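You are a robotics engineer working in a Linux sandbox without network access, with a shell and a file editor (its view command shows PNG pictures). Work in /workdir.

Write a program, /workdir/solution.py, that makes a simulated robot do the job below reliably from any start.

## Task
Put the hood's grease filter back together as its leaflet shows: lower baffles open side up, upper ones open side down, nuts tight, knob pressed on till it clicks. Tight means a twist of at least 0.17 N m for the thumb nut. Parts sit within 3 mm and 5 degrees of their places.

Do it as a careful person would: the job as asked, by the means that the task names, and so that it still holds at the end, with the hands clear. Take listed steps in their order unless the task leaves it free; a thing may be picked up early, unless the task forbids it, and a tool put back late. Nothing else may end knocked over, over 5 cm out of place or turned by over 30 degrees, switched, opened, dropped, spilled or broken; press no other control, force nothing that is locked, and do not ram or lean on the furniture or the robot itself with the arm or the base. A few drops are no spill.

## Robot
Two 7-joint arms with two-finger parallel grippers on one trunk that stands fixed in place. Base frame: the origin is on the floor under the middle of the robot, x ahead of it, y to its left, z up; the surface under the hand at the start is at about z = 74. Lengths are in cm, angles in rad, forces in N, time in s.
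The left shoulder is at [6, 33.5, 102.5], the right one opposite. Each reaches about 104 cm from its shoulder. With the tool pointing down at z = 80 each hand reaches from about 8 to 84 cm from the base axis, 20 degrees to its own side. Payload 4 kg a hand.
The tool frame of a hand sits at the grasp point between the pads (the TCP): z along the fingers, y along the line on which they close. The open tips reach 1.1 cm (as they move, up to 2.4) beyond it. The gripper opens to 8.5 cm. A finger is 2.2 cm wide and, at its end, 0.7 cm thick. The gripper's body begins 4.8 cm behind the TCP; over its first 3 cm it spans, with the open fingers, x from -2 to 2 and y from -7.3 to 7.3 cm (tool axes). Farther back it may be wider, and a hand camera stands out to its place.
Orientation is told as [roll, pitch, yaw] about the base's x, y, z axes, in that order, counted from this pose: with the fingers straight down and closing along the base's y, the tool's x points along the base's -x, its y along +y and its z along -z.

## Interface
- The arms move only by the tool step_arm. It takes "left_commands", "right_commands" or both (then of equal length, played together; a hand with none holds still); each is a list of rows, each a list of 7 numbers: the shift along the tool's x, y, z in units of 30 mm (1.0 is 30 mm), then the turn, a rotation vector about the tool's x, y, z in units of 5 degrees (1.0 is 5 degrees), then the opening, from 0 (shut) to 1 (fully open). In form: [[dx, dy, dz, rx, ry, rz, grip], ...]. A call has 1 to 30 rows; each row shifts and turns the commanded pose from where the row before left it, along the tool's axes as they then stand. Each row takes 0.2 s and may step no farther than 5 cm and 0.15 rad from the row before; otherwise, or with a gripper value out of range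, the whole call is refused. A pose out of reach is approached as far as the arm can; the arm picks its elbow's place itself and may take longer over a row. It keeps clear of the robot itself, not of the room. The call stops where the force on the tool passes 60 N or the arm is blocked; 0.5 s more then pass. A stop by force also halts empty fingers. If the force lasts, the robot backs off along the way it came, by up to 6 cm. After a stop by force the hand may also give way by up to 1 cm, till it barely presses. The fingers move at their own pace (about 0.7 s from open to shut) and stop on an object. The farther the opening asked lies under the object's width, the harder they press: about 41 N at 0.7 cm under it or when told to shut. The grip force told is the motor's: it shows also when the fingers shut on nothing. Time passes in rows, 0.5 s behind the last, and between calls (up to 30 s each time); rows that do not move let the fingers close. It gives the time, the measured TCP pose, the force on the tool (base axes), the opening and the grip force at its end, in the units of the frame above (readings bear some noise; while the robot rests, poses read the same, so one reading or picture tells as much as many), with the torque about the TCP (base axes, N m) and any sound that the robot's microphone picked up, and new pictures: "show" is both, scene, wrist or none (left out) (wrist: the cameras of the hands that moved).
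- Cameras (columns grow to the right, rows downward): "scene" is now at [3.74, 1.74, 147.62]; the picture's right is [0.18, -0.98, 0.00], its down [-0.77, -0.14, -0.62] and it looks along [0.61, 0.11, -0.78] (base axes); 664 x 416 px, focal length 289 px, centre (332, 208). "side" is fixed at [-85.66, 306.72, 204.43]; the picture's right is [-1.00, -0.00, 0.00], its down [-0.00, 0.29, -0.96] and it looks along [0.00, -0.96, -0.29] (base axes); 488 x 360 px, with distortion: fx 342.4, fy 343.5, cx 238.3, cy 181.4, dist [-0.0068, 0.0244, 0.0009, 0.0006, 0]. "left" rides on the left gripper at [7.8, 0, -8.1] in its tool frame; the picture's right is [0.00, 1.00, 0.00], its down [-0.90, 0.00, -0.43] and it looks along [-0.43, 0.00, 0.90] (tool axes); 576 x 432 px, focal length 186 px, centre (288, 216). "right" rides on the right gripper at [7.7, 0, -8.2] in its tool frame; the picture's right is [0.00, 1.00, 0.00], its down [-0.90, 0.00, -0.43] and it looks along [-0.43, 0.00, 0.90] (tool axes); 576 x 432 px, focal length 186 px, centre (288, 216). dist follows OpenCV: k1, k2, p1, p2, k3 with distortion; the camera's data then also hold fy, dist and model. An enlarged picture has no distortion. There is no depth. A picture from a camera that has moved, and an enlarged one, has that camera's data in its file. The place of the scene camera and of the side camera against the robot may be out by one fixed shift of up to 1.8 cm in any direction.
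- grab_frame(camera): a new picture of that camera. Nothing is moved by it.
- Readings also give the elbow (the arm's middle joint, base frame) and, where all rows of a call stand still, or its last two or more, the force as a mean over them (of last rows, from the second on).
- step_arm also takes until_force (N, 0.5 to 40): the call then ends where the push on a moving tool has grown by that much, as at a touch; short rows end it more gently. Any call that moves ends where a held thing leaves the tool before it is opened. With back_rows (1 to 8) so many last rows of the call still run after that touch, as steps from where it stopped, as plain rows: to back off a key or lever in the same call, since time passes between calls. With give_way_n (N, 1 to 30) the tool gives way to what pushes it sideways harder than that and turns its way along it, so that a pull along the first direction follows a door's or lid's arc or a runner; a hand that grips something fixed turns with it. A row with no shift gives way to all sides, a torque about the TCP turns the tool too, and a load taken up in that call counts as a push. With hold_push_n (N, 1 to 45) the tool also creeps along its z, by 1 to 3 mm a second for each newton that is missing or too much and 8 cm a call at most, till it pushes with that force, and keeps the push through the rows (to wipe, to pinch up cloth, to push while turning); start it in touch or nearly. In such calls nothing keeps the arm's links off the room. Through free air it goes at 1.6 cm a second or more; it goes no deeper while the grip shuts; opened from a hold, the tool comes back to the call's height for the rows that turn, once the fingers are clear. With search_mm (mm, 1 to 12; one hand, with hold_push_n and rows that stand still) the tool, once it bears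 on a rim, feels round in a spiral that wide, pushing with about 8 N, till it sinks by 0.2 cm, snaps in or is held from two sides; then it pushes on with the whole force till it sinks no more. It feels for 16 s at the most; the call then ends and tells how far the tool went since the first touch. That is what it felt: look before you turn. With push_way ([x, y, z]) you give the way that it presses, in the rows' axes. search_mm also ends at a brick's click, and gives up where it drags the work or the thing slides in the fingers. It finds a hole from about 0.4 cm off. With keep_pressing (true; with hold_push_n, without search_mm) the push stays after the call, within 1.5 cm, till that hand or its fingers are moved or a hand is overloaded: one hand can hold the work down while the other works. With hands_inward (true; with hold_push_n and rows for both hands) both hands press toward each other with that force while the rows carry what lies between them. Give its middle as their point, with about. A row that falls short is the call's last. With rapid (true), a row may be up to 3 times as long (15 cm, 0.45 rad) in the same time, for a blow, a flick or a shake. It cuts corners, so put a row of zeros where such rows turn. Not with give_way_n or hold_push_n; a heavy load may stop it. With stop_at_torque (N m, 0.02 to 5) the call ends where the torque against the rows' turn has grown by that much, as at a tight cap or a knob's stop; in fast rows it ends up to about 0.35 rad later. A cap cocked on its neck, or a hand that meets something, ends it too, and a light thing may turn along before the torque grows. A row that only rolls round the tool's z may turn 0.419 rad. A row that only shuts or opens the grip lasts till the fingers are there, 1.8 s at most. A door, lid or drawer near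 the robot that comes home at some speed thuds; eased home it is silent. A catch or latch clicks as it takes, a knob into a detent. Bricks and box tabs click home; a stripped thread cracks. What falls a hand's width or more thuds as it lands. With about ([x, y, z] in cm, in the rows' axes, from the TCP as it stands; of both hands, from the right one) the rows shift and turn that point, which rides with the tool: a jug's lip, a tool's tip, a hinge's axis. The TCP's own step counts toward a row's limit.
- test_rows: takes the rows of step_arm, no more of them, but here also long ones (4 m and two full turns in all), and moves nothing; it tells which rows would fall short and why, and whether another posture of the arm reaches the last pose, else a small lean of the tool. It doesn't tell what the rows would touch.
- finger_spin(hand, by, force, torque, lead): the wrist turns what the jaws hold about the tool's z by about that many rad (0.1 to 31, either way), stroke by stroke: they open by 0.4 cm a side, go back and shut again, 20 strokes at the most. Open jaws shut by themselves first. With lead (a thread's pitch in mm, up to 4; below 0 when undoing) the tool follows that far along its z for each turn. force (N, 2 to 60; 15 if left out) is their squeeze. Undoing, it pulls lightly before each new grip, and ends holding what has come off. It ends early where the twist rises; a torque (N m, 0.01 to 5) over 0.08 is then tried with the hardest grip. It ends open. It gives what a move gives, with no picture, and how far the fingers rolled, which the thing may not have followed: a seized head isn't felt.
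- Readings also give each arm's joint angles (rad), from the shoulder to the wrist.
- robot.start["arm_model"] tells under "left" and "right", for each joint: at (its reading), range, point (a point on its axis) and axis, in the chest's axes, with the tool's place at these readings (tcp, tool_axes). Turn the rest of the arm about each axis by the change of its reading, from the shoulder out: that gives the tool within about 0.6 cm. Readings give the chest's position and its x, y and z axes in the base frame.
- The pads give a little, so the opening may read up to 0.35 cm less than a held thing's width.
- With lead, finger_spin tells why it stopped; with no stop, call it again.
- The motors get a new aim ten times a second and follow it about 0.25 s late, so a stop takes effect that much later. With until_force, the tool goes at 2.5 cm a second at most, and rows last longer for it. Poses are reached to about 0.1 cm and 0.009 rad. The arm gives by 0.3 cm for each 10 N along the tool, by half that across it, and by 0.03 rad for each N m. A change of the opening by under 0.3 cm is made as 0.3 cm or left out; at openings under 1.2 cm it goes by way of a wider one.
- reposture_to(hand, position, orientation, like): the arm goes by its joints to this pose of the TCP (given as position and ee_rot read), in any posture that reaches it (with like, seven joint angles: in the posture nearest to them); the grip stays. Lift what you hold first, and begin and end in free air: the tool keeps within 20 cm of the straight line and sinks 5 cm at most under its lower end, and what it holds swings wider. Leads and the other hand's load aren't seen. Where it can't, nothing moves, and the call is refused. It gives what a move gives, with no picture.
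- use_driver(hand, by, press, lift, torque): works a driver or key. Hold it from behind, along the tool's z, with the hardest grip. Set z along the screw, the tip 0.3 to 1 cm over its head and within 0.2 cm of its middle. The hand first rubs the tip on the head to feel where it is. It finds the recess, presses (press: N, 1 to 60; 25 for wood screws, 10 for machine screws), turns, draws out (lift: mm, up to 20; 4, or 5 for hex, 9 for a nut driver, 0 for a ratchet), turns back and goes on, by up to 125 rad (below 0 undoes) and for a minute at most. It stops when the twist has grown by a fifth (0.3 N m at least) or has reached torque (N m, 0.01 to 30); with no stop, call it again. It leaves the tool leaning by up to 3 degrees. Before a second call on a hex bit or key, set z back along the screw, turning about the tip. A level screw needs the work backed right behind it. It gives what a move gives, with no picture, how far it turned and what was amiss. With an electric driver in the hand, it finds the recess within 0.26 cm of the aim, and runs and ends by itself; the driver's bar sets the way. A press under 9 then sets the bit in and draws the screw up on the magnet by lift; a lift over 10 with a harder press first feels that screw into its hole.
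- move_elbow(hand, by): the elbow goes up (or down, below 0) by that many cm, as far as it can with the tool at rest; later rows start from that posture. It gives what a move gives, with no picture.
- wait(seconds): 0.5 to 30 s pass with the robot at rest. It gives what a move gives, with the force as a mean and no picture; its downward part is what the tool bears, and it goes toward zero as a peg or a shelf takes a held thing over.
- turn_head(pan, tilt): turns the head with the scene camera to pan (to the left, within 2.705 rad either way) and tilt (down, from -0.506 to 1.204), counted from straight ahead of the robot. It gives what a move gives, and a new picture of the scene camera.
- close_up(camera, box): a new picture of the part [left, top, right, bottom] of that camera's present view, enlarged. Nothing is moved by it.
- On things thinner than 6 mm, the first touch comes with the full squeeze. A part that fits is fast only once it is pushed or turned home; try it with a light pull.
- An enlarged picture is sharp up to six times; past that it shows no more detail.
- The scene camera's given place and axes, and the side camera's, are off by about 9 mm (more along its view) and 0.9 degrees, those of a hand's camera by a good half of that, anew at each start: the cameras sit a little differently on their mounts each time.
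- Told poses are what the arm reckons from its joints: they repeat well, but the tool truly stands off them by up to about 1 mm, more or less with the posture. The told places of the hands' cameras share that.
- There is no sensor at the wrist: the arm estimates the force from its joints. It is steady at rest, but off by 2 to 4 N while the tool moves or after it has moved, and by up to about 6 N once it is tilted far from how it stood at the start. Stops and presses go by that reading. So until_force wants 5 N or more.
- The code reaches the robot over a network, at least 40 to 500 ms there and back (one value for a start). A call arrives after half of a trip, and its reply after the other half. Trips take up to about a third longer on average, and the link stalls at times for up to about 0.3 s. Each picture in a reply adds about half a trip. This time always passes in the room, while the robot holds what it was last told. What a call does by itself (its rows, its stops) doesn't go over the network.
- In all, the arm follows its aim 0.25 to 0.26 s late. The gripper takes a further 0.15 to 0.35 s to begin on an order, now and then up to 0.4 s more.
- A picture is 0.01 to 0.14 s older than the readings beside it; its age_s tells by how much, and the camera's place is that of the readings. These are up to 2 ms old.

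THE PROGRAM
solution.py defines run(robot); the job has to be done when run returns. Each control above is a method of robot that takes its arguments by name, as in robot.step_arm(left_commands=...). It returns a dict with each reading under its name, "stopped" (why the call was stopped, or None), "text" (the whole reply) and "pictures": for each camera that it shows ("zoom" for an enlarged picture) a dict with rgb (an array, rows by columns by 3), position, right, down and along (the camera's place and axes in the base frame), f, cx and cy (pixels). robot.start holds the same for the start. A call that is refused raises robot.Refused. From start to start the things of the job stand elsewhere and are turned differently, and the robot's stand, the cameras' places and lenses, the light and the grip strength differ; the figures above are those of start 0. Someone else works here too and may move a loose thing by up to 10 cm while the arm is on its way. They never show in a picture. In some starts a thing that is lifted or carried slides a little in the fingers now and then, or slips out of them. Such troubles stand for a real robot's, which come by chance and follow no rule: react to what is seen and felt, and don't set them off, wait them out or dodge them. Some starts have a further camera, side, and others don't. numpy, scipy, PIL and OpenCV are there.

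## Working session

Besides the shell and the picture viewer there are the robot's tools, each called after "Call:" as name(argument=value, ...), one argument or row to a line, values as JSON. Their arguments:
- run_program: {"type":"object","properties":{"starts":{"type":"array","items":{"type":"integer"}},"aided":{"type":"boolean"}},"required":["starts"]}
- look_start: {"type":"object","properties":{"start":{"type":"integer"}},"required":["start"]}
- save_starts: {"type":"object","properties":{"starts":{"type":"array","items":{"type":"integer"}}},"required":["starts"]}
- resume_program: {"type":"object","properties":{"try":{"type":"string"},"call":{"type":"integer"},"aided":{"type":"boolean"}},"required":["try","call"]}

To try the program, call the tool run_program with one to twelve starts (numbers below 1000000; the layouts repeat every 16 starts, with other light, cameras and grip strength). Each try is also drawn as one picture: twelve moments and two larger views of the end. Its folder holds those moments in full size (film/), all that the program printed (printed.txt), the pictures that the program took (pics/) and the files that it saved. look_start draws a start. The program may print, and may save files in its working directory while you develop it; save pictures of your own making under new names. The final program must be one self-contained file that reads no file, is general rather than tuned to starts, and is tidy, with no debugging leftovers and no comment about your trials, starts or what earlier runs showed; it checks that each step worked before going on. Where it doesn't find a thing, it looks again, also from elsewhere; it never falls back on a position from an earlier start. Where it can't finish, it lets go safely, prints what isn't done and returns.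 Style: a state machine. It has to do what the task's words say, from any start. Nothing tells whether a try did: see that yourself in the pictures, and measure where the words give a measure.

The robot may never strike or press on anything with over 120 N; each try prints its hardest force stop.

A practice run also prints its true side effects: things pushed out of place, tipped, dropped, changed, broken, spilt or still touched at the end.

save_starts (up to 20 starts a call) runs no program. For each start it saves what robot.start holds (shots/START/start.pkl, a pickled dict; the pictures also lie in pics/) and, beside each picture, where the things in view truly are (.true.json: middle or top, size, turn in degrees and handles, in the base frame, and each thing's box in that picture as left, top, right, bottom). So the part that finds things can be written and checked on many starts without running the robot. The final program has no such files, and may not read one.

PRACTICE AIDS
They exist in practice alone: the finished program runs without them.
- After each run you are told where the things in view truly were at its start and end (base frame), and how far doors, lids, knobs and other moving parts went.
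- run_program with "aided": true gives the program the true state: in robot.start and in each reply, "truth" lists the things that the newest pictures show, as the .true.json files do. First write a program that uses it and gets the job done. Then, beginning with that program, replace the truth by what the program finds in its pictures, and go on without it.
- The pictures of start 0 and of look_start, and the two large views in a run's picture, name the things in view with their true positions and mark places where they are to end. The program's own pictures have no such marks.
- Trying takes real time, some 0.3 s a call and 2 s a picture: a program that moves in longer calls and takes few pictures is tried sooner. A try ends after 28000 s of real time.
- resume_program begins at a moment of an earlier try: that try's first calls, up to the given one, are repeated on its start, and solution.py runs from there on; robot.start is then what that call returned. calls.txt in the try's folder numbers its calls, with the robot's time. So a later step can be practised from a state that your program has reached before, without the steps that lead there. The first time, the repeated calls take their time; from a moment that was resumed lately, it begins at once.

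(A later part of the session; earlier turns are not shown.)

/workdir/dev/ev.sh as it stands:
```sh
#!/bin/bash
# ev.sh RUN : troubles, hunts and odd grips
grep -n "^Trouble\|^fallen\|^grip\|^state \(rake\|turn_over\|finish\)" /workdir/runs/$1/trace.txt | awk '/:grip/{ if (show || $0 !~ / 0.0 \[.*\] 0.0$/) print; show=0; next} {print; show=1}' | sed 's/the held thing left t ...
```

```bash
cd /workdir; cat src/d_whunt.py src/f_grips.py; cat dev/inject.py dev/hooks.py dev/sub.py dev/build.py
```

```text
# ------------------------------------------------------------------ finding a fallen part

class Hunt:
    """The search of two views for a part that lies anyhow, somewhere among things that are known.

    A pose gains by each of the part's edges that the views show, and by each known edge that they lack and
    that the part would hide. It loses where it is the other way round.
    """

    PAR, RANGE, LOWEST, HIGHEST = 0.6, 16, TABLE_Z - 0.4, BOARD_Z + 6.6

    def __init__(self, views, known):
        self.views, self.known = views, known
        self.random = np.random.default_rng(0)
        self.known_edges = [[np.concatenate(column) for column in zip(*(self.edges(view, thing) for thing in known))]
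                            for view in views]

    def edges(self, view, thing):
        """The points of the thing's edges that should show, and what each is worth."""
        points, tangents = view.visible_edges(thing, [other for other in self.known if other is not thing])
        near = 2.1 if thing in self.known else 1.5
        return placed(thing.pose, points), (view.misses(thing.pose[None], points, tangents)[0] < near) - self.PAR

    def gain(self, thing):
        return sum(self.edges(view, thing)[1].sum() - worth[~view.sees(points, [thing])].sum()
                   for view, (points, worth) in zip(self.views, self.known_edges))

    def rough_gains(self, shape, poses):
        """About the gains of a long part, for many poses at once."""
        few = self.random.permutation(len(shape.points))[:120]
        angles = np.arange(24) * np.pi / 12
        visible = np.array([~shape.hides(shape.points[few], [4, 20 * np.cos(a), 20 * np.sin(a)]) for a in angles])
        spine = [(x, 0, shape.height / 2, 1) for x in np.linspace(-0.9, 0.9, 12) * shape.half_length]
        spines = (poses @ np.transpose(spine))[:, :3].transpose(0, 2, 1)
        gains = 0
        for view, (points, worth) in zip(self.views, self.known_edges):
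            eyes = inv(poses) @ view.camera[:, 3]
            shown = visible[np.rint(np.arctan2(eyes[:, 2], eyes[:, 1]) / angles[1]).astype(int)]
            fits = 1 / (1 + (view.misses(poses, shape.points[few], shape.tangents[few]) / 2) ** 2)
            gains += (shown * (fits - self.PAR / 2)).mean(axis=1) * len(shape.points)
            columns, rows = np.rint(view.project(points)).astype(int).T
            density, scale = np.zeros(view.size[::-1]), view.scale(Thing(shape, poses[0]))
            np.add.at(density, (rows, columns), worth * scale ** 2)
            density = cv2.GaussianBlur(density, (0, 0), 0.6 * shape.half_width * scale)
            gains -= view.lookup(density, spines).mean(axis=1) * 4 * shape.half_length * shape.half_width
        return gains

    def lines(self, around):
        """The ends of the nearly level lines in space that the two views may show."""
        detector, segments, lines = cv2.createLineSegmentDetector(cv2.LSD_REFINE_STD, 1.0, 0.6, 1.0), [], []
        for view in self.views:
            ends = detector.detect(np.uint8(view.image.mean(axis=2).clip(0, 255)))[0].reshape(-1, 2, 2)
            segments.append((view.camera[:3, 3], view.rays(ends[norm(ends[:, 0] - ends[:, 1], axis=1) > 20])))
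        for (eye, rays), (other_eye, other_rays) in itertools.permutations(segments):
            for first, last in other_rays:
                normal = np.cross(first, last)
                ends = eye + rays * ((other_eye - eye) @ normal / (rays @ normal + 1e-12))[..., None]
                after, before = (np.cross(first, ends - other_eye) @ normal, np.cross(ends - other_eye, last) @ normal)
                lines.append(ends[(after > 0).any(axis=1) & (before > 0).any(axis=1)])
        lines = np.concatenate(lines)
        heights, lengths = lines[..., 2], norm(lines[:, 1] - lines[:, 0], axis=1)
        return lines[(heights.min(axis=1) > self.LOWEST) & (heights.max(axis=1) < self.HIGHEST)
                     & (np.ptp(heights, axis=1) < 0.35 * lengths) & (lengths > 2.5) & (lengths < 26)
                     & (norm(lines.mean(axis=1) - around, axis=1) < self.RANGE + 2)]

    def long_guesses(self, part, count=20000):
        """The likeliest of many poses in which one of the part's long edges lies on a line."""
        lines, random, kinds = self.lines(part.middle), self.random, kinds_of(part.shape)
        for shape in kinds if len(lines) else ():
            start, end = random.choice(lines, count).transpose(1, 0, 2)
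            along, across = unit(end - start), unit(np.cross(UP, end - start))
            poses = nudge(np.pad((start + end) / 2, ((0, 0), (0, 3))))
            poses[:, :3, :3] = np.stack([along, across, np.cross(along, across)], axis=2)
            rolls, shifts = np.zeros((2, count, 6))
            rolls[:, 3] = random.normal(0, 0.6, count).clip(-1.6, 1.6)
            slack = np.maximum(shape.half_length - norm(end - start, axis=1) / 2, 0.2)
            shifts[:, 0] = random.uniform(-1.5, 1.5, count).clip(-1, 1) * slack
            shifts[:, 1] = random.choice(SIDES, count) * shape.half_width
            shifts[:, 2] = random.choice([0, -shape.height], count)
            poses, kept = poses @ nudge(rolls) @ nudge(shifts), []
            for where in poses[np.argsort(-self.rough_gains(shape, poses))[:1500]]:
                if len(kept) < 12 // len(kinds) and all(other.stray(where) > 1 for other in kept):
                    kept.append(Thing(shape, where))
                    yield kept[-1], (0.4, 0.15, 0.15, 0.1, 0.012, 0.012)

    @staticmethod
    def round_guesses(part):
        """The part turned every way about its middle."""
        for shape, tilts in zip(kinds_of(part.shape), (np.radians([0, 30, 60, 90, 120]), np.radians([0, 30]))):
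            for tilt in tilts:
                for bearing in np.linspace(0, 2 * np.pi, int(1 + 11 * np.sin(tilt)), endpoint=False):
                    where = pose(part.middle, turn(tilt * turn(bearing * UP)[:, 0])) @ pose(-shape.height / 2 * UP)
                    yield Thing(shape, where), (0.25, 0.25, 0.25, 0.2, 0.2, 0)

    def spot(self, part):
        """An upright pose at the place where both views show a blob of the round part's colour."""
        flat, heights = slice(-self.RANGE, self.RANGE, 0.25), slice(self.LOWEST + 0.8, self.HIGHEST, 0.25)
        places = np.mgrid[flat, flat, heights].reshape(3, -1).T + part.middle * [1, 1, 0]
        material, alike = ("brass", kinds_of(NUT)) if part.shape in kinds_of(NUT) else ("black", [BAR])
        scores = 1
        for view in self.views:
            mask = np.float32(materials(view.rgb, view.tint, np.ones(view.size[::-1], bool))[material])
            for thing in (thing for thing in self.known if thing.shape in alike):
                cv2.fillConvexPoly(mask, cv2.convexHull(np.int32(view.project(thing.points()))), 0)
            core, halo = (cv2.GaussianBlur(mask, (0, 0), size * view.scale(part)) for size in (0.7, 2))
            scores = scores * view.lookup(np.maximum(core - 0.7 * halo, 0), places)
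        places = places[np.argsort(-scores)[:(scores > 0.03).sum()]]
        for view in self.views:
            places = places[view.sees(places)]
        if not len(places):
            raise Trouble(f"the {NAMES[part.shape]} is not to be seen")
        return level(places[0] - part.shape.height / 2 * UP)

    def find(self, part):
        """The part in the pose that gains most, other than that of a known part."""
        guesses = self.round_guesses(part) if part.shape.round else self.long_guesses(part)
        fits = [(fit(thing, self.views, spread, self.known)[0], spread) for thing, spread in guesses]
        taken = [thing.middle for thing in self.known if thing.shape in NAMES]
        fits = [entry for entry in fits if all(norm(entry[0].middle - middle) > 0.8 for middle in taken)]
        fits.sort(key=lambda entry: -self.gain(entry[0]))
        fits = [fit(thing, self.views, np.divide(spread, 2), self.known) for thing, spread in fits[:3]]
        least = 0.5 if part.shape.round else self.PAR
        best = max((thing for thing, share in fits if share > least), key=self.gain, default=None)
        if not best or (not part.shape.round and self.gain(best) < 0.25 * len(part.shape.points)):
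            raise Trouble(f"the {NAMES[part.shape]} is not to be made out")
        return best


# ------------------------------------------------------------------ choosing a grip

APPROACH = 4.5
ROOMS = (1.3, 0), (0.7, 0.4)
DEPTHS = {NUT: (1.05, 0.8), KNOB: (1.25, 0.8), UPTURNED_NUT: (0.4,), UPTURNED_KNOB: (0.95,)}


@dataclass
class Grip:
    """A way to hold a part: the TCP's pose in the part's axes, the width between the pads, and the opening
    with which the fingers come down."""
    hold: np.ndarray
    width: float
    opening: float
    cost: float = 0.0

    @property
    def release(self):
        return max(self.width + 0.5, 1.25)


def bands(shape):
    """Where the pads can take a long part, how wide it is there, and the cost: across, or by one open flange."""
    return [(0, 2 * shape.half_width, 0)] + [(1.42 * s, 0.15, 1.5) for s in SIDES if shape is LOWER]


def long_grips(shape):
    leans = [(0.2, 0), (0.35, 0.2), (0.5, 0.6)]
    shifts = [(0, 0), (2.5, 1), (-2.5, 1), (4.5, 2.5), (-4.5, 2.5)]
    heights = [(0.22, 0), (0.5, 0.5)] if shape is BAR else [(0.35, 0), (0.65, 0.5)]
    for (side, width, a), (lean, b), (shift, c), (height, d), (room, e) in itertools.product(
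            bands(shape), leans, shifts, heights, ROOMS):
        hold = hand_pose((shift, side, height + 1.1 * np.sin(lean)), 0, lean)
        yield Grip(hold, width, max(width + room, 1.25), a + b + c + d + e)


def round_grips(shape):
    """From above, round the top step."""
    width = 2 * shape.rods[shape.rods[:, 4].argmax(), 2]
    for (rank, depth), (room, cost) in itertools.product(enumerate(DEPTHS[shape]), ROOMS):
        yield Grip(hand_pose((0, 0, shape.height - depth), 0), width, width + room, 0.8 * rank + cost)


def usual_grips(shape):
    return list(round_grips(shape) if shape.round else long_grips(shape))


def awkward_long_grips(shape):
    """Shallow, near an end or from a side: these only serve to move a part that is hemmed in or has tipped over."""
    faces = [(0, shape.height, *band) for band in bands(shape)]
    faces += [(s * np.pi / 2, 2 * shape.half_width, 0, shape.height, 0) for s in SIDES]
    for (roll, height, side, width, a), lean, shift, depth, (room, b) in itertools.product(
            faces, (0.05, 0.3), (0, 2, -2, 4, -4, 6, -6, 7.5, -7.5), (0.8, 0.55, 0.3), ROOMS):
        sideways = pose(shape.height / 2 * UP, turn([roll, 0, 0]))
        hold = sideways @ hand_pose((shift, side, height / 2 - depth + 1.1 * np.sin(lean)), 0, lean)
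        yield Grip(hold, width, max(width + room, 1.25), a + b + abs(shift) / 2 + 3 * (1 - depth))


def awkward_round_grips(shape, tilt):
    """Round the head, aslant or off its middle."""
    _, _, radius, low, high = shape.rods[shape.rods[:, 2].argmax()]
    leans = [lean for lean in 0.262 * np.arange(-2, 12) if abs(abs(lean) - tilt) < 1.1]
    for lean, shift, depth, (room, cost) in itertools.product(
            leans, (0, 0.45, -0.45, 0.85, -0.85), (0.6, 0.35, 0.15), ROOMS):
        hold = hand_pose((0, 0, (low + high) / 2), 0, lean) @ pose([shift, 0, depth])
        yield Grip(hold, 2 * radius, 2 * radius + room, cost + abs(lean) + 1.5 * abs(shift) + 4 * (0.6 - depth))


def awkward_grips(part):
    shape = part.shape
    return list(awkward_round_grips(shape, tilt_of(part.pose)) if shape.round else awkward_long_grips(shape))


def spins(part):
    """The poses that mean the same for a part that is alike when turned about its own axis."""
    if part.shape.round and np.sin(tilt_of(part.pose)) < 0.25:
        return [part.pose @ level((0, 0, 0), yaw - yaw_of(part.pose)) for yaw in np.arange(16) * np.pi / 8]
    uphill = np.arctan2(part.pose[2, 1], part.pose[2, 0]) if part.shape.round else 0
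    return [part.pose @ level((0, 0, 0), uphill + yaw) for yaw in (0, np.pi)]


def at_carry_height(tool, hold):
    """The tool's pose, raised till the held part passes over everything on the bench."""
    return raised(tool, max(CARRY_Z - (tool @ inv(hold))[2, 3], 2))


def hand_at(tool, opening):
    return Thing(gripper_shape(round(opening, 1), with_camera=True), tool)


def hand_clears(tool, opening, things):
    hand = hand_at(tool, opening)
    return all(hand.gap(thing) > 0.1 for thing in things if thing.distance([tool[:3, 3]])[0] < 24)


def choose_grip(arms, part, grips, targets, things, failures=0):
    """The arm, the grip, and the part's poses before and after, for the easiest way to bring the part to one
    of the targets (a cost and a pose each). None if there is no way. After failures the choice is varied."""
    things = [thing for thing in things if thing is not part]
    starts, ways, random = spins(part), [], np.random.default_rng(failures)
    for grip in grips:
        for arm in arms:
            def strain(where):
                tool = where @ grip.hold
                return arm.strain(tool, drawn_back(tool, APPROACH), at_carry_height(tool, grip.hold))
            picks = [(strain(start) + failures * random.random(), start) for start in starts]
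            puts = [(cost + strain(target), target) for cost, target in targets]
            ways += [(grip.cost + a + b, arm, grip, start, target) for a, start in picks for b, target in puts]
    known = {}

    def clear(where, grip, opening):
        key = id(where), id(grip), opening
        if key not in known:
            known[key] = hand_clears(where @ grip.hold, opening, things)
        return known[key]

    for cost, arm, grip, start, target in sorted(ways, key=lambda way: way[0]):
        if cost == np.inf:
            return None
        if clear(target, grip, grip.release) and clear(start, grip, grip.opening):
            return arm, grip, start, target


# practice: drops parts on purpose near the frame, and skips the spinning
_RND = np.random.default_rng(); _ARMED = dict(part=None, rows=None)
def _inject(r, name, k):
    job = globals().get('_JOB')
    if name != 'step_arm' or job is None or job.arm.name + '_commands' not in k or job.hold is None or not job.seat or job.arm.opening > 0:
        if job is not None and job.hold is None: _ARMED['part'] = None
        return getattr(r, name)(**k)
    if _ARMED['part'] is None:
        _ARMED['part'] = job.part
        far = max(norm(job.part.position[:2] - job.target[:2, 3]), 1)
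        inside = 16 if not job.part.shape.round else 14
        first = 5 + max(far - inside - norm(job.target[:2, 3] - job.frame.position[:2]), 0) / 2.5
        last = 5 + far / 2.5 + (10 if not job.part.shape.round else 18)
        _ARMED['rows'] = int(_RND.uniform(first, last)) if _RND.random() < _P_DROP[job.part.shape.round] else None
    key = job.arm.name + '_commands'; rows = k[key]
    if _ARMED['rows'] is None: return r.step_arm(**k)
    if _ARMED['rows'] >= len(rows):
        _ARMED['rows'] -= len(rows); return r.step_arm(**k)
    j = max(_ARMED['rows'] - 1, 0); _ARMED['rows'] = None
    g = (max(job.arm.width + 0.6, 1.3)) / FULL_OPENING
    tail = (rows[j:j + 3] + [[0.] * 7] * 3)[:3]
    r.step_arm(**{key: (rows[:j] + [[*row[:6], g] for row in tail])[-30:]})
    rep = r.step_arm(**{key: [[0, 0, -0.01, 0, 0, 0, 0]]}) if tips_of(job.arm.aim)[2] > 0 else None
    rep['stopped'] = 'INJECTED: the held thing left the tool'
    return rep
_P_DROP = {False: 0.2, True: 0.35}; _LIMIT = 2700
def _tighten(self):
    self.arm.set_opening(2 * NUT.half_width + 1.3); self.seat.done = True
    return self.choose
_tighten.__name__ = 'tighten'; Job.tighten = _tighten


# ---- development hooks
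import pickle as _pickle, time as _time, traceback as _tb
_OUT = open('trace.txt', 'w'); _print = print
def print(*a, **k):
    _print(*a, file=_OUT, flush=True)
    if a and str(a[0]).startswith(('CRASH', 'real', 'Done', 'Not done')): _print(*[str(x)[:160] if not str(a[0]).startswith('CRASH') else x for x in a])
_LOG = dict(views=[], fits=[], notes=[])
def _name(shape):
    return next((k for k, v in globals().items() if v is shape), '?')
def _six(T): return np.round(np.r_[T[:3, 3], turn_vector(T)], 3).tolist()
_look = Arm.look
def _look2(self, *a, **k):
    v = _look(self, *a, **k); v.id = len(_LOG['views'])
    _LOG['views'].append(dict(png=cv2.imencode('.png', v.rgb)[1], told=v.told, fix=self.mount_error.copy(), f=v.focal, c=v.centre + .5, tool=self.tool,
        width=self.width, hand=self.name, clock=self.reply['clock'], call=_REC.n, truth=_REC.truth, tint=self.wood_tint))
    v.e = _LOG['views'][-1]
    return v
Arm.look = _look2
_fit = fit; _QUIET = []
def fit(thing, views, spread, others, *a, **k):
    view = views[0]
    others = [o for o in others if o is not thing]
    r, q = _fit(thing, views, spread, others, *a, **k)
    _LOG['fits'].append(dict(view=getattr(view, 'id', None), views=[v.id for v in views], camera=view.camera.copy(), shape=_name(thing.shape), prior=thing.pose.copy(), spread=list(spread), others=[(_name(o.shape), o.pose.copy()) for o in others], result=r.pose.copy(), q=q))
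    if not _QUIET: print(f"    fit#{len(_LOG['fits'])-1} v{getattr(view,'id',None)} {_name(thing.shape)} q={q:.2f} at {_six(r.pose)} d={_six(inv(thing.pose) @ r.pose)}")
    return r, q
class _Rec:
    def __init__(s, r): s.r = r; s.start = r.start; s.Refused = r.Refused; s.n = 0; s.truth = None
    def __getattr__(s, name):
        def call(**k):
            rep = (globals().get('_inject') or (lambda r, name, k: getattr(r, name)(**k)))(s.r, name, k); s.n += 1
            if 'truth' in rep: s.truth = rep['truth']
            if rep.get('clock', 0) > globals().get('_LIMIT', 2400): raise _Abort()
            if name in ('grab_frame', 'close_up'): return rep
            if name == 'test_rows': print(f'  [{s.n}] test', rep['text'][:300].replace('\n', ' | ')); return rep
            h = k.get('hand') or ('left' if 'left_commands' in k else 'right')
            opts = {a: b for a, b in k.items() if not a.endswith('commands') and a != 'hand'}
            extra = [l for l in rep['text'].split('\n') if not l.startswith(('left_', 'right_', 'chest', 'head', 'clock', 'left joints', 'right joints'))]
            print(f"  [{s.n}] t={rep['clock']} {h[0]} {name[:6]} n={len(k.get(h + '_commands', []))} {opts or ''} p={rep[h + '_position']} r={rep[h + '_ee_rot']} F={rep[h + '_contact_force']} w={rep[h + '_gripper_width']} g={rep[h + '_grip_force']} ey={rep[h + '_elbow'][1]} J={np.round(rep[h + '_joint angles'], 1).tolist()}", ' | '.join(extra))
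            return rep
        return call
_init = Job.__init__
def _init2(self, robot):
    global _JOB
    _JOB = self; _init(self, robot)
Job.__init__ = _init2
def _pack(t): return (_name(t.shape), t.pose.copy(), None if _name(t.shape) != '?' else (t.shape.boxes.copy(), t.shape.rods.copy()))
def _near(views, shape, middle):
    truth = [e for e in (views[-1].e['truth'] or []) if e['name'] in NAMES[shape]]
    return min(truth, key=lambda e: norm(e['centre'] - middle), default=None)
_find = Hunt.find
def _find2(self, part):
    _QUIET.append(1); t = _time.process_time(); seen = part; note = dict(part=_pack(part), views=[v.id for v in self.views], ground=[_pack(part)] * 2 + [_pack(g) for g in self.known], q=0)
    _LOG['notes'].append(note)
    try:
        seen = _find(self, part); return seen
    finally:
        _QUIET.pop(); near = _near(self.views, part.shape, seen.middle); note.update(seen=_pack(seen), truth=near)
        print(f"fallen#{len(_LOG['notes'])-1} v{self.views[0].id} {_name(part.shape)} from {part.middle.round(1)} -> {_name(seen.shape) if seen is not part else None} g={self.gain(seen):.0f} mid {seen.middle.round(1)} tilt {np.degrees(tilt_of(seen.pose)):.0f} | truth", near and (near['centre'], near['tilt']), f'cpu {_time.process_time() - t:.0f}')
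Hunt.find = _find2
class _Abort(BaseException): pass
_run = run
def run(robot):
    global _REC
    _REC = _Rec(robot); t = _time.time()
    try: _run(_REC)
    except Exception: print('CRASH', _tb.format_exc())
    except _Abort: print('Not done: aborted by the clock')
    finally:
        _pickle.dump(_LOG, open('log.pkl', 'wb')); print('real time', round(_time.time() - t), 'troubles', _JOB.troubles, 'cpu', round(_time.process_time()))
def _p(p): return p if '/' in p else '/workdir/src/' + (p if p.endswith('.py') else p + '.py')
def sub(p, a, b):
    p=_p(p); s=open(p).read()
    assert s.count(a)==1,(p,a,s.count(a))
    open(p,'w').write(s.replace(a,b))
def between(p,a,b,new):
    p=_p(p); s=open(p).read(); i=s.index(a); j=s.index(b,i) if b else len(s)
    open(p,'w').write(s[:i]+new+s[j:])
import sys,glob
parts=sorted(glob.glob('/workdir/src/*.py'))
a=sys.argv[1:]
if a and a[0]=='clean': text=''.join(open(f).read() for f in parts)
else:
    text=''.join(open(f).read() for f in parts)+''.join('\n\n'+open(f).read() for f in a)+open('/workdir/dev/hooks.py').read()
compile(text,'solution.py','exec'); open('/workdir/solution.py','w').write(text); print(len(text.split('\n')),'lines')
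```

```bash
cd /workdir; cat src/d_survey.py; for s in 1 2 5 14 7 11; do echo "== $s"; dev/ev.sh 020_start$s | cut -c1-200; done
```

```text
# ------------------------------------------------------------------ finding the loose parts

TINTS = {"wood": (0, 0), "table": (-0.24, 0.06), "steel": (-0.11, 0.19), "brass": (0.1, -0.6)}


def log_colour(rgb):
    """Red and blue against green, and brightness, as logarithms: a colour cast only shifts them."""
    logs = np.log(np.asarray(rgb, np.float32) + 4)
    return np.stack([logs[..., 0] - logs[..., 1], logs[..., 2] - logs[..., 1], logs.mean(axis=-1)], axis=-1)


def wood_tint(frame, view):
    """The board's colour in this camera, as it shows through the empty frame."""
    points = placed(frame.pose, [(x, y, 0) for x in np.arange(-4, 4, 0.4) for y in np.arange(-8, 8, 0.4)])
    return np.median(log_colour(view.lookup(view.rgb, points[view.sees(points, [frame])])), axis=0) * [1, 1, 0]


def materials(rgb, tint, ground):
    """Masks of what the pixels show. The ground is a mask of pixels that are mostly board or table."""
    colour = log_colour(cv2.GaussianBlur(rgb, (0, 0), 0.7)) - tint
    nearest = norm(colour[..., None, :2] - np.array(list(TINTS.values())), axis=3).argmin(axis=2)
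    masks = {name: nearest == k for k, name in enumerate(TINTS)}
    masks["black"] = (colour[..., 2] < np.median(colour[ground][:, 2]) - 0.7) & (colour[..., 1] > 0.05)
    masks["steel"] &= ~masks["black"]
    return masks


def tipped_over(shape, upright, tip):
    """The pose of a part that is turned about its middle by this rotation vector and rests on the same ground."""
    axes = turn(tip) @ upright[:3, :3]
    position = upright[:3, 3] - axes[:, 2] * shape.height / 2
    return pose((*position[:2], upright[2, 3] - (shape.points @ axes[2]).min()), axes)


class Bench:
    """The table and the board on it. The leaflets stand right behind the board."""

    def __init__(self, board_outline, table_outline):
        centre, size, degrees = cv2.minAreaRect(np.float32(board_outline))
        quarters = int(round(degrees / 90))
        self.pose = level((*centre, BOARD_Z), np.radians(degrees - 90 * quarters))
        self.half_size = x, y = np.roll(size, quarters) / 2
        self.board = Thing(Shape([(-x, x, -y, y, TABLE_Z - BOARD_Z, 0)]), self.pose)
        self.surroundings = Thing(Shape([(-80, x + 2, -80, 80, TABLE_Z - BOARD_Z - 5, TABLE_Z - BOARD_Z),
                                         (x + 2, x + 12, -80, 80, -5, 40)]), self.pose)
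        outline = np.concatenate([table_outline, self.board.points()[:, :2]])
        in_front = (outline - centre) @ self.pose[:2, 0] < x + 2
        self.table_edges = ConvexHull(outline[in_front]).equations

    def beyond_table(self, points):
        return (points[..., :2] @ self.table_edges[:, :2].T + self.table_edges[:, 2]).max(axis=-1)

    def beyond_board(self, points):
        return (abs(placed(inv(self.pose), points)[..., :2]) - self.half_size).max(axis=-1)

    def outward(self, point):
        """The way across the board's nearest edge."""
        local = placed(inv(self.pose), point)[:2]
        axis = (abs(local) - self.half_size).argmax()
        return np.sign(local[axis]) * self.pose[:3, axis]

    def rests(self, shape, where):
        """The ways in which a part may lie about there: on the board, on the table, or tipped over the edge."""
        flat = level((*where[:2, 3], BOARD_Z), yaw_of(where))
        beyond, overhang = self.beyond_board(flat[:3, 3]), self.beyond_board(placed(flat, shape.points))
        rests = [flat] * int(beyond < 1) + [raised(flat, TABLE_Z - BOARD_Z)] * int(beyond > -1)
        if overhang.min() < 1.5 and beyond > -1:
            hinge = np.cross(UP, self.outward(flat[:3, 3]))
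            rests += [tipped_over(shape, raised(flat, TABLE_Z - BOARD_Z), angle * hinge)
                      for angle in ((1.0, 1.5) if shape.round else (0.15, 0.3, 0.45))]
        return rests

    def free_spots(self, part, obstacles, room):
        """Level places for the part that are this far from all obstacles, the nearest first."""
        shape, grid = part.shape, np.arange(-30, 30.1, 1.5)
        middles = part.position + [(x, y, 0) for x in grid for y in grid]
        reach = shape.half_length - shape.half_width
        spots = []
        for yaw in {yaw_of(part.pose), np.pi / 2} if reach > 1 else {0}:
            spine = middles[:, None] + np.outer(np.linspace(-reach, reach, int(reach) + 1), turn(yaw * UP)[:, 0])
            beyond = self.beyond_board(spine)
            on_board = beyond.max(axis=1) < -shape.half_width - 1
            free = on_board | (beyond.min(axis=1) > shape.half_width + 2.5)
            free &= self.beyond_table(spine).max(axis=1) < -shape.half_width - 2
            spine[..., 2] = np.where(on_board, BOARD_Z, TABLE_Z)[:, None]
            for thing in obstacles:
                gaps = thing.distance(spine[free].reshape(-1, 3) + UP).reshape(-1, spine.shape[1])
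                free[free] = gaps.min(axis=1) > shape.half_width + room
            spots += [level(middle, yaw) for middle in spine[free].mean(axis=1)]
        return sorted(spots, key=lambda spot: norm(spot[:2, 3] - part.position[:2]))


class Plan:
    """The table from above, put together from views and sorted by material."""

    CELL, CORNER, CELLS = 0.25, np.array([20.0, -68.0]), (544, 288)

    def __init__(self, views, screens=()):
        rows, columns = np.indices(self.CELLS)
        self.ground = self.place(np.stack([columns, rows], axis=-1))
        self.masks, steepest = {}, np.full(self.CELLS, 0.5)
        for view in views:
            coarse = self.ground[::4, ::4]
            seen = cv2.erode(np.uint8(view.sees(coarse.reshape(-1, 3), screens)).reshape(coarse.shape[:2]), None)
            steep = unit(view.camera[:3, 3] - self.ground)[..., 2] * np.kron(seen, np.ones((4, 4)))
            flat = cv2.remap(view.rgb, np.float32(view.project(self.ground)), None, cv2.INTER_LINEAR)
            for name, mask in materials(flat, view.tint, steep > 0.7).items():
                self.masks[name] = np.where(steep > steepest, mask, self.masks.get(name, False))
            steepest = np.maximum(steep, steepest)

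    def place(self, cells):
        flat = self.CORNER + self.CELL * np.asarray(cells)
        return np.concatenate([flat, np.full_like(flat[..., :1], BOARD_Z + 0.5)], axis=-1)

    def patch(self, material, joined_over):
        """Points of the material's largest patch, with gaps of that width bridged."""
        mask = cv2.morphologyEx(np.uint8(self.masks[material]), cv2.MORPH_OPEN, np.ones((5, 5)))
        bridge = np.ones((int(joined_over / self.CELL),) * 2)
        _, labels, stats, _ = cv2.connectedComponentsWithStats(cv2.dilate(mask, bridge))
        if len(stats) < 2:
            raise Trouble(f"the {material} was not found")
        return self.ground[(labels == 1 + stats[1:, cv2.CC_STAT_AREA].argmax()) & (mask > 0)][:, :2]

    def keep(self, cells):
        self.masks = {name: mask & cells for name, mask in self.masks.items()}

    def around(self, where, length, width):
        """The cells outside of a rectangle."""
        local = abs(placed(inv(where), self.ground))
        return (local[..., 0] > length / 2) | (local[..., 1] > width / 2)

    def find(self, mask, shape, least):
        """Scores and poses of the mask's patches that have this shape's size, best first."""
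        length, width = 2 * shape.half_length - 0.2, 2 * shape.half_width - 0.1
        reach = np.arange(-length / 2 - 1.5, length / 2 + 1.6, self.CELL)
        x, y = np.meshgrid(reach - reach.mean(), reach - reach.mean())
        yaws = [0.0] if shape.round else np.radians(np.arange(-88, 92, 4))
        kernels = []
        for yaw in yaws:
            beyond = np.maximum(abs(x * np.cos(yaw) + y * np.sin(yaw)) - length / 2,
                                abs(y * np.cos(yaw) - x * np.sin(yaw)) - width / 2)
            inside, border = beyond <= 0, (beyond > 0.3) & (beyond < 1.0)
            kernels.append(inside / inside.sum() - 0.6 * border / border.sum())
        mask, found = np.float32(mask), []
        while True:
            scores = np.stack([cv2.filter2D(mask, -1, k, borderType=cv2.BORDER_CONSTANT) for k in kernels])
            k, row, column = np.unravel_index(scores.argmax(), scores.shape)
            if scores[k, row, column] < least:
                return found
            found.append((scores[k, row, column], level(self.place((column, row)), yaws[k])))
            mask *= self.around(found[-1][1], length + 1.5, width + 1.2)


def best_fit(guesses, views, others, enough=0.85):
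    """Of the guesses (a thing and its spread each), the one that suits the pictures best, and how well."""
    best, best_share = None, -1
    for thing, spread in guesses:
        seen, share = fit(thing, views, spread, others)
        if share > best_share + 0.02:
            best, best_share = seen, share
        if share > enough:
            break
    return best, best_share


def usual_guesses(shape, where, bench):
    """The part lying about there on the bench, flat or tipped over the board's edge."""
    for rest in bench.rests(shape, where):
        if tilt_of(rest) < 0.1:
            yield Thing(shape, rest), (0.8, 0.8, 0.08, 0, 0, 0) if shape.round else (0.7, 0.5, 0.08, 0.005, 0.005, 0.04)
        elif not shape.round:
            yield Thing(shape, rest), (0.7, 0.5, 0.2, 0.06, 0.02, 0.04)
        elif shape in (NUT, KNOB):
            yield Thing(shape, rest), (0.7, 0.7, 0.6, 0.2, 0.2, 0)


def identify(part, views, bench, others):
    """What a part is and how it lies on the bench that was seen only roughly, and how well that suits the pictures."""
    fits = [best_fit(usual_guesses(shape, part.pose, bench), views, others) for shape in kinds_of(part.shape)]
    # The hollow side of a part shows all the edges of its plain side and more, so it wins a near tie.
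    plain, hollow = fits[0], fits[-1]
    return hollow if hollow[1] > plain[1] - 0.06 else plain


def loose_parts(views, bench, assembly):
    """The parts that lie about the frame, roughly placed."""
    frame = assembly[0]
    plan = Plan(views, assembly)
    open_ground = (bench.beyond_table(plan.ground) < -0.7) & plan.around(frame.pose, 21, 26.5)
    plan.keep(open_ground)
    parts = []
    for material, shape, least in (("steel", LOWER, 0.4), ("black", BAR, 0.5)):
        for _, where in plan.find(plan.masks[material], shape, least):
            view = min(views, key=lambda view: norm(view.camera[:3, 3] - where[:3, 3]))
            parts.append(identify(Thing(shape, where), [view], bench, assembly)[0])
            open_ground &= plan.around(parts[-1].pose, 2 * shape.half_length + 2.5, 2 * shape.half_width + 2.5)
    open_ground &= placed(inv(bench.pose), plan.ground)[..., 0] < bench.half_size[0] - 1.5
    singles = [Plan([view], assembly) for view in views]
    for material, shape, most in (("brass", NUT, 5), ("black", KNOB, 1)):
        spots = [spot for single in singles for spot in single.find(single.masks[material] & open_ground, shape, 0.25)]
        kept = []
        for _, where in sorted(spots, key=lambda spot: -spot[0]):
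            if all(norm(where[:2, 3] - other.position[:2]) > 2.3 for other in kept):
                kept.append(Thing(shape, bench.rests(shape, where)[0]))
        parts += kept[:most]
    return parts


== 1
668:T: (right hand): SLIP
695:grip thumb nut right 0.0 2.47 0.0 [ 51.9 -10.9 78.3] 0.0
712:T: INJECTED: SLIP
743:fallen#0 v158 NUT from [56.2 -8. 77.6] -> NUT g=54 mid [56.5 -8. 77.3] tilt 110 | truth ([56.3, -7.9, 77.2], 111)
746:grip thumb nut right 3.58 2.47 1.91 [40.8 -7.3 75.2] 1.57
778:fallen#1 v166 NUT from [41.6 -7. 75.4] -> NUT g=37 mid [41.6 -6.8 75.1] tilt 90 | truth ([41.4, -6.9, 75.2], 90)
781:grip thumb nut right 1.98 2.47 1.57 [40.9 -7. 74.2] 0.35
944:state finish
== 2
124:T: the clamp bar has moved
181:grip clamp bar left 0 1.78 0.0 [55.2 35.9 75.2] 0.0
255:T: (left hand): SLIP
309:grip lower baffle left 1.5 0.15 0.0 [58.5 -1.8 75.6] 0.0
355:T: INJECTED: SLIP
402:fallen#0 v64 LOWER from [58.5 15. 75.8] -> LOWER g=132 mid [58.5 15. 76.2] tilt 0 | truth ([58.5, 14.9, 76.2], 0)
412:grip lower baffle left 0 3.0 0.0 [58.5 2.4 75.6] 0.0
421:T: INJECTED: SLIP
462:fallen#1 v74 LOWER from [59.3 4.6 75.8] -> LOWER g=320 mid [60.3 8. 78.4] tilt 44 | truth ([60.2, 8.1, 78.4], 43)
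465:grip lower baffle left 0.6 3.0 0.77 [37.8 0.9 74. ] 0.0
631:T: INJECTED: SLIP
663:fallen#2 v119 UPPER from [58.2 12.1 75.8] -> UPPER g=365 mid [58.3 12.3 76.9] tilt 0 | truth ([58.2, 12.3, 76.8], 180)
684:grip upper baffle right 0 3.0 0.0 [58.3 8.1 76.2] 0.0
874:grip thumb nut left 0.26 2.47 1.12 [ 50.4 -12.5 75.2] 0.0
918:T: INJECTED: SLIP
950:grip thumb nut right 0.0 2.47 0.0 [ 53.6 -11.4 75.2] 0.0
1063:T: INJECTED: SLIP
1094:state rake
1102:T: the thumb nut could not be gripped where it lay
1145:grip upturned thumb nut left 0.0 1.41 0.0 [50. 10. 91.] 0.0
1157:T: INJECTED: SLIP
1202:grip upturned thumb nut left 0.0 1.41 0.0 [50. 10. 91.] 0.0
1210:T: (left hand): SLIP
1242:grip upturned thumb nut left 0.0 1.41 0.0 [50. 10. 91.] 0.0
1250:T: (left hand): SLIP
1294:grip upturned thumb nut left 0.0 1.41 0.0 [50. 10. 91.] 0.0
1303:state turn_over
== 5
582:T: INJECTED: SLIP
618:fallen#0 v140 NUT from [ 65. -10.5 78.1] -> UPTURNED_NUT g=56 mid [ 65. -10.4 78.2] tilt 0 | truth ([65.0, -10.3, 78.1], 180)
621:grip upturned thumb nut right 0.0 1.41 0.0 [ 42.5 -10.4 74. ] 0.0
689:T: INJECTED: SLIP
720:fallen#1 v159 NUT from [69.3 13.2 80.1] -> NUT g=99 mid [69.2 13. 79.7] tilt 2 | truth ([69.2, 13.2, 79.6], 0)
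761:grip thumb nut right 0.0 2.47 0.0 [ 51.5 -10.1 78.3] 0.0
769:T: INJECTED: SLIP
800:grip upturned thumb nut left 0.0 1.41 0.0 [50. 10. 91.] 0.0
813:T: INJECTED: SLIP
857:fallen#2 v187 NUT from [39.5 7.5 75.6] -> NUT g=68 mid [39.4 7.5 75.3] tilt 90 | truth ([39.4, 7.6, 75.3], 90)
860:grip thumb nut left 1.98 2.47 1.57 [39. 8.3 74.2] 0.35
903:state turn_over
== 14
115:T: the clamp bar has moved
166:grip clamp bar right 0 1.78 0.0 [ 41.1 -19.6 74. ] 0.0
197:fallen#0 v29 BAR from [50.4 11.8 75.6] -> BAR g=48 mid [50.6 11.9 75.6] tilt 9 | truth ([50.7, 11.9, 75.6], 0)
200:grip clamp bar left 0.5 1.78 0.16 [37.2 11.9 74. ] 0.0
348:T: INJECTED: SLIP
402:grip lower baffle left 0 3.0 0.21 [60.4 1.5 75.7] 0.0
418:T: INJECTED: SLIP
454:fallen#1 v82 LOWER from [60.4 1.5 75.8] -> LOWER g=128 mid [60.5 1.6 76.3] tilt 2 | truth ([60.5, 1.6, 76.2], 0)
470:fallen#2 v86 UPPER from [64.3 18.6 75.8] -> None g=37 mid [64.3 18.6 75.8] tilt 0 | truth ([64.4, 18.7, 75.8], 180)
471:T: the upper baffle is not to be made out
516:fallen#3 v95 UPPER from [60.4 1.5 75.8] -> None g=-76 mid [60.4 1.5 75.8] tilt 0 | truth ([60.5, 1.6, 76.2], 0)
517:T: the upper baffle is not to be made out
606:fallen#4 v114 UPPER from [52.4 18.7 75.8] -> None g=-160 mid [52.4 18.7 75.8] tilt 0 | truth ([60.5, 10.0, 76.2], 0)
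607:T: the upper baffle is not to be made out
653:fallen#5 v123 UPPER from [64.3 30.7 75.8] -> None g=-180 mid [64.3 30.7 75.8] tilt 0 | truth ([64.4, 18.7, 75.8], 180)
654:T: the upper baffle is not to be made out
700:fallen#6 v132 UPPER from [64.3 6.6 75.8] -> None g=-131 mid [64.3 6.6 75.8] tilt 0 | truth ([60.5, 10.0, 76.2], 0)
701:T: the upper baffle is not to be made out
747:fallen#7 v141 UPPER from [76.3 18.6 75.8] -> UPPER g=99 mid [64.4 18.8 75.9] tilt 1 | truth ([64.4, 18.7, 75.8], 180)
750:grip upper baffle left 0 3.0 0.01 [50. 10. 91.] 0.0
760:state turn_over
== 7
236:T: the lower baffle has moved
283:grip lower baffle left 0 3.0 0.0 [62.1 -7.6 75.6] 0.0
326:T: INJECTED: SLIP
362:fallen#0 v68 LOWER from [64.7 3.2 75.8] -> UPPER g=183 mid [65.9 4.9 78.3] tilt 91 | truth ([65.8, 4.9, 78.3], 90)
365:grip upper baffle left 2.35 1.17 1.58 [65.9 17.4 76.3] 0.8
478:state turn_over
== 11
161:T: the lower baffle has moved
210:grip lower baffle left 0 3.0 0.0 [69.8 21.4 75.2] 0.0
442:T: INJECTED: SLIP
480:grip upper baffle right 0 3.0 0.0 [60.5 -0.8 76.2] 0.0
527:state turn_over
```

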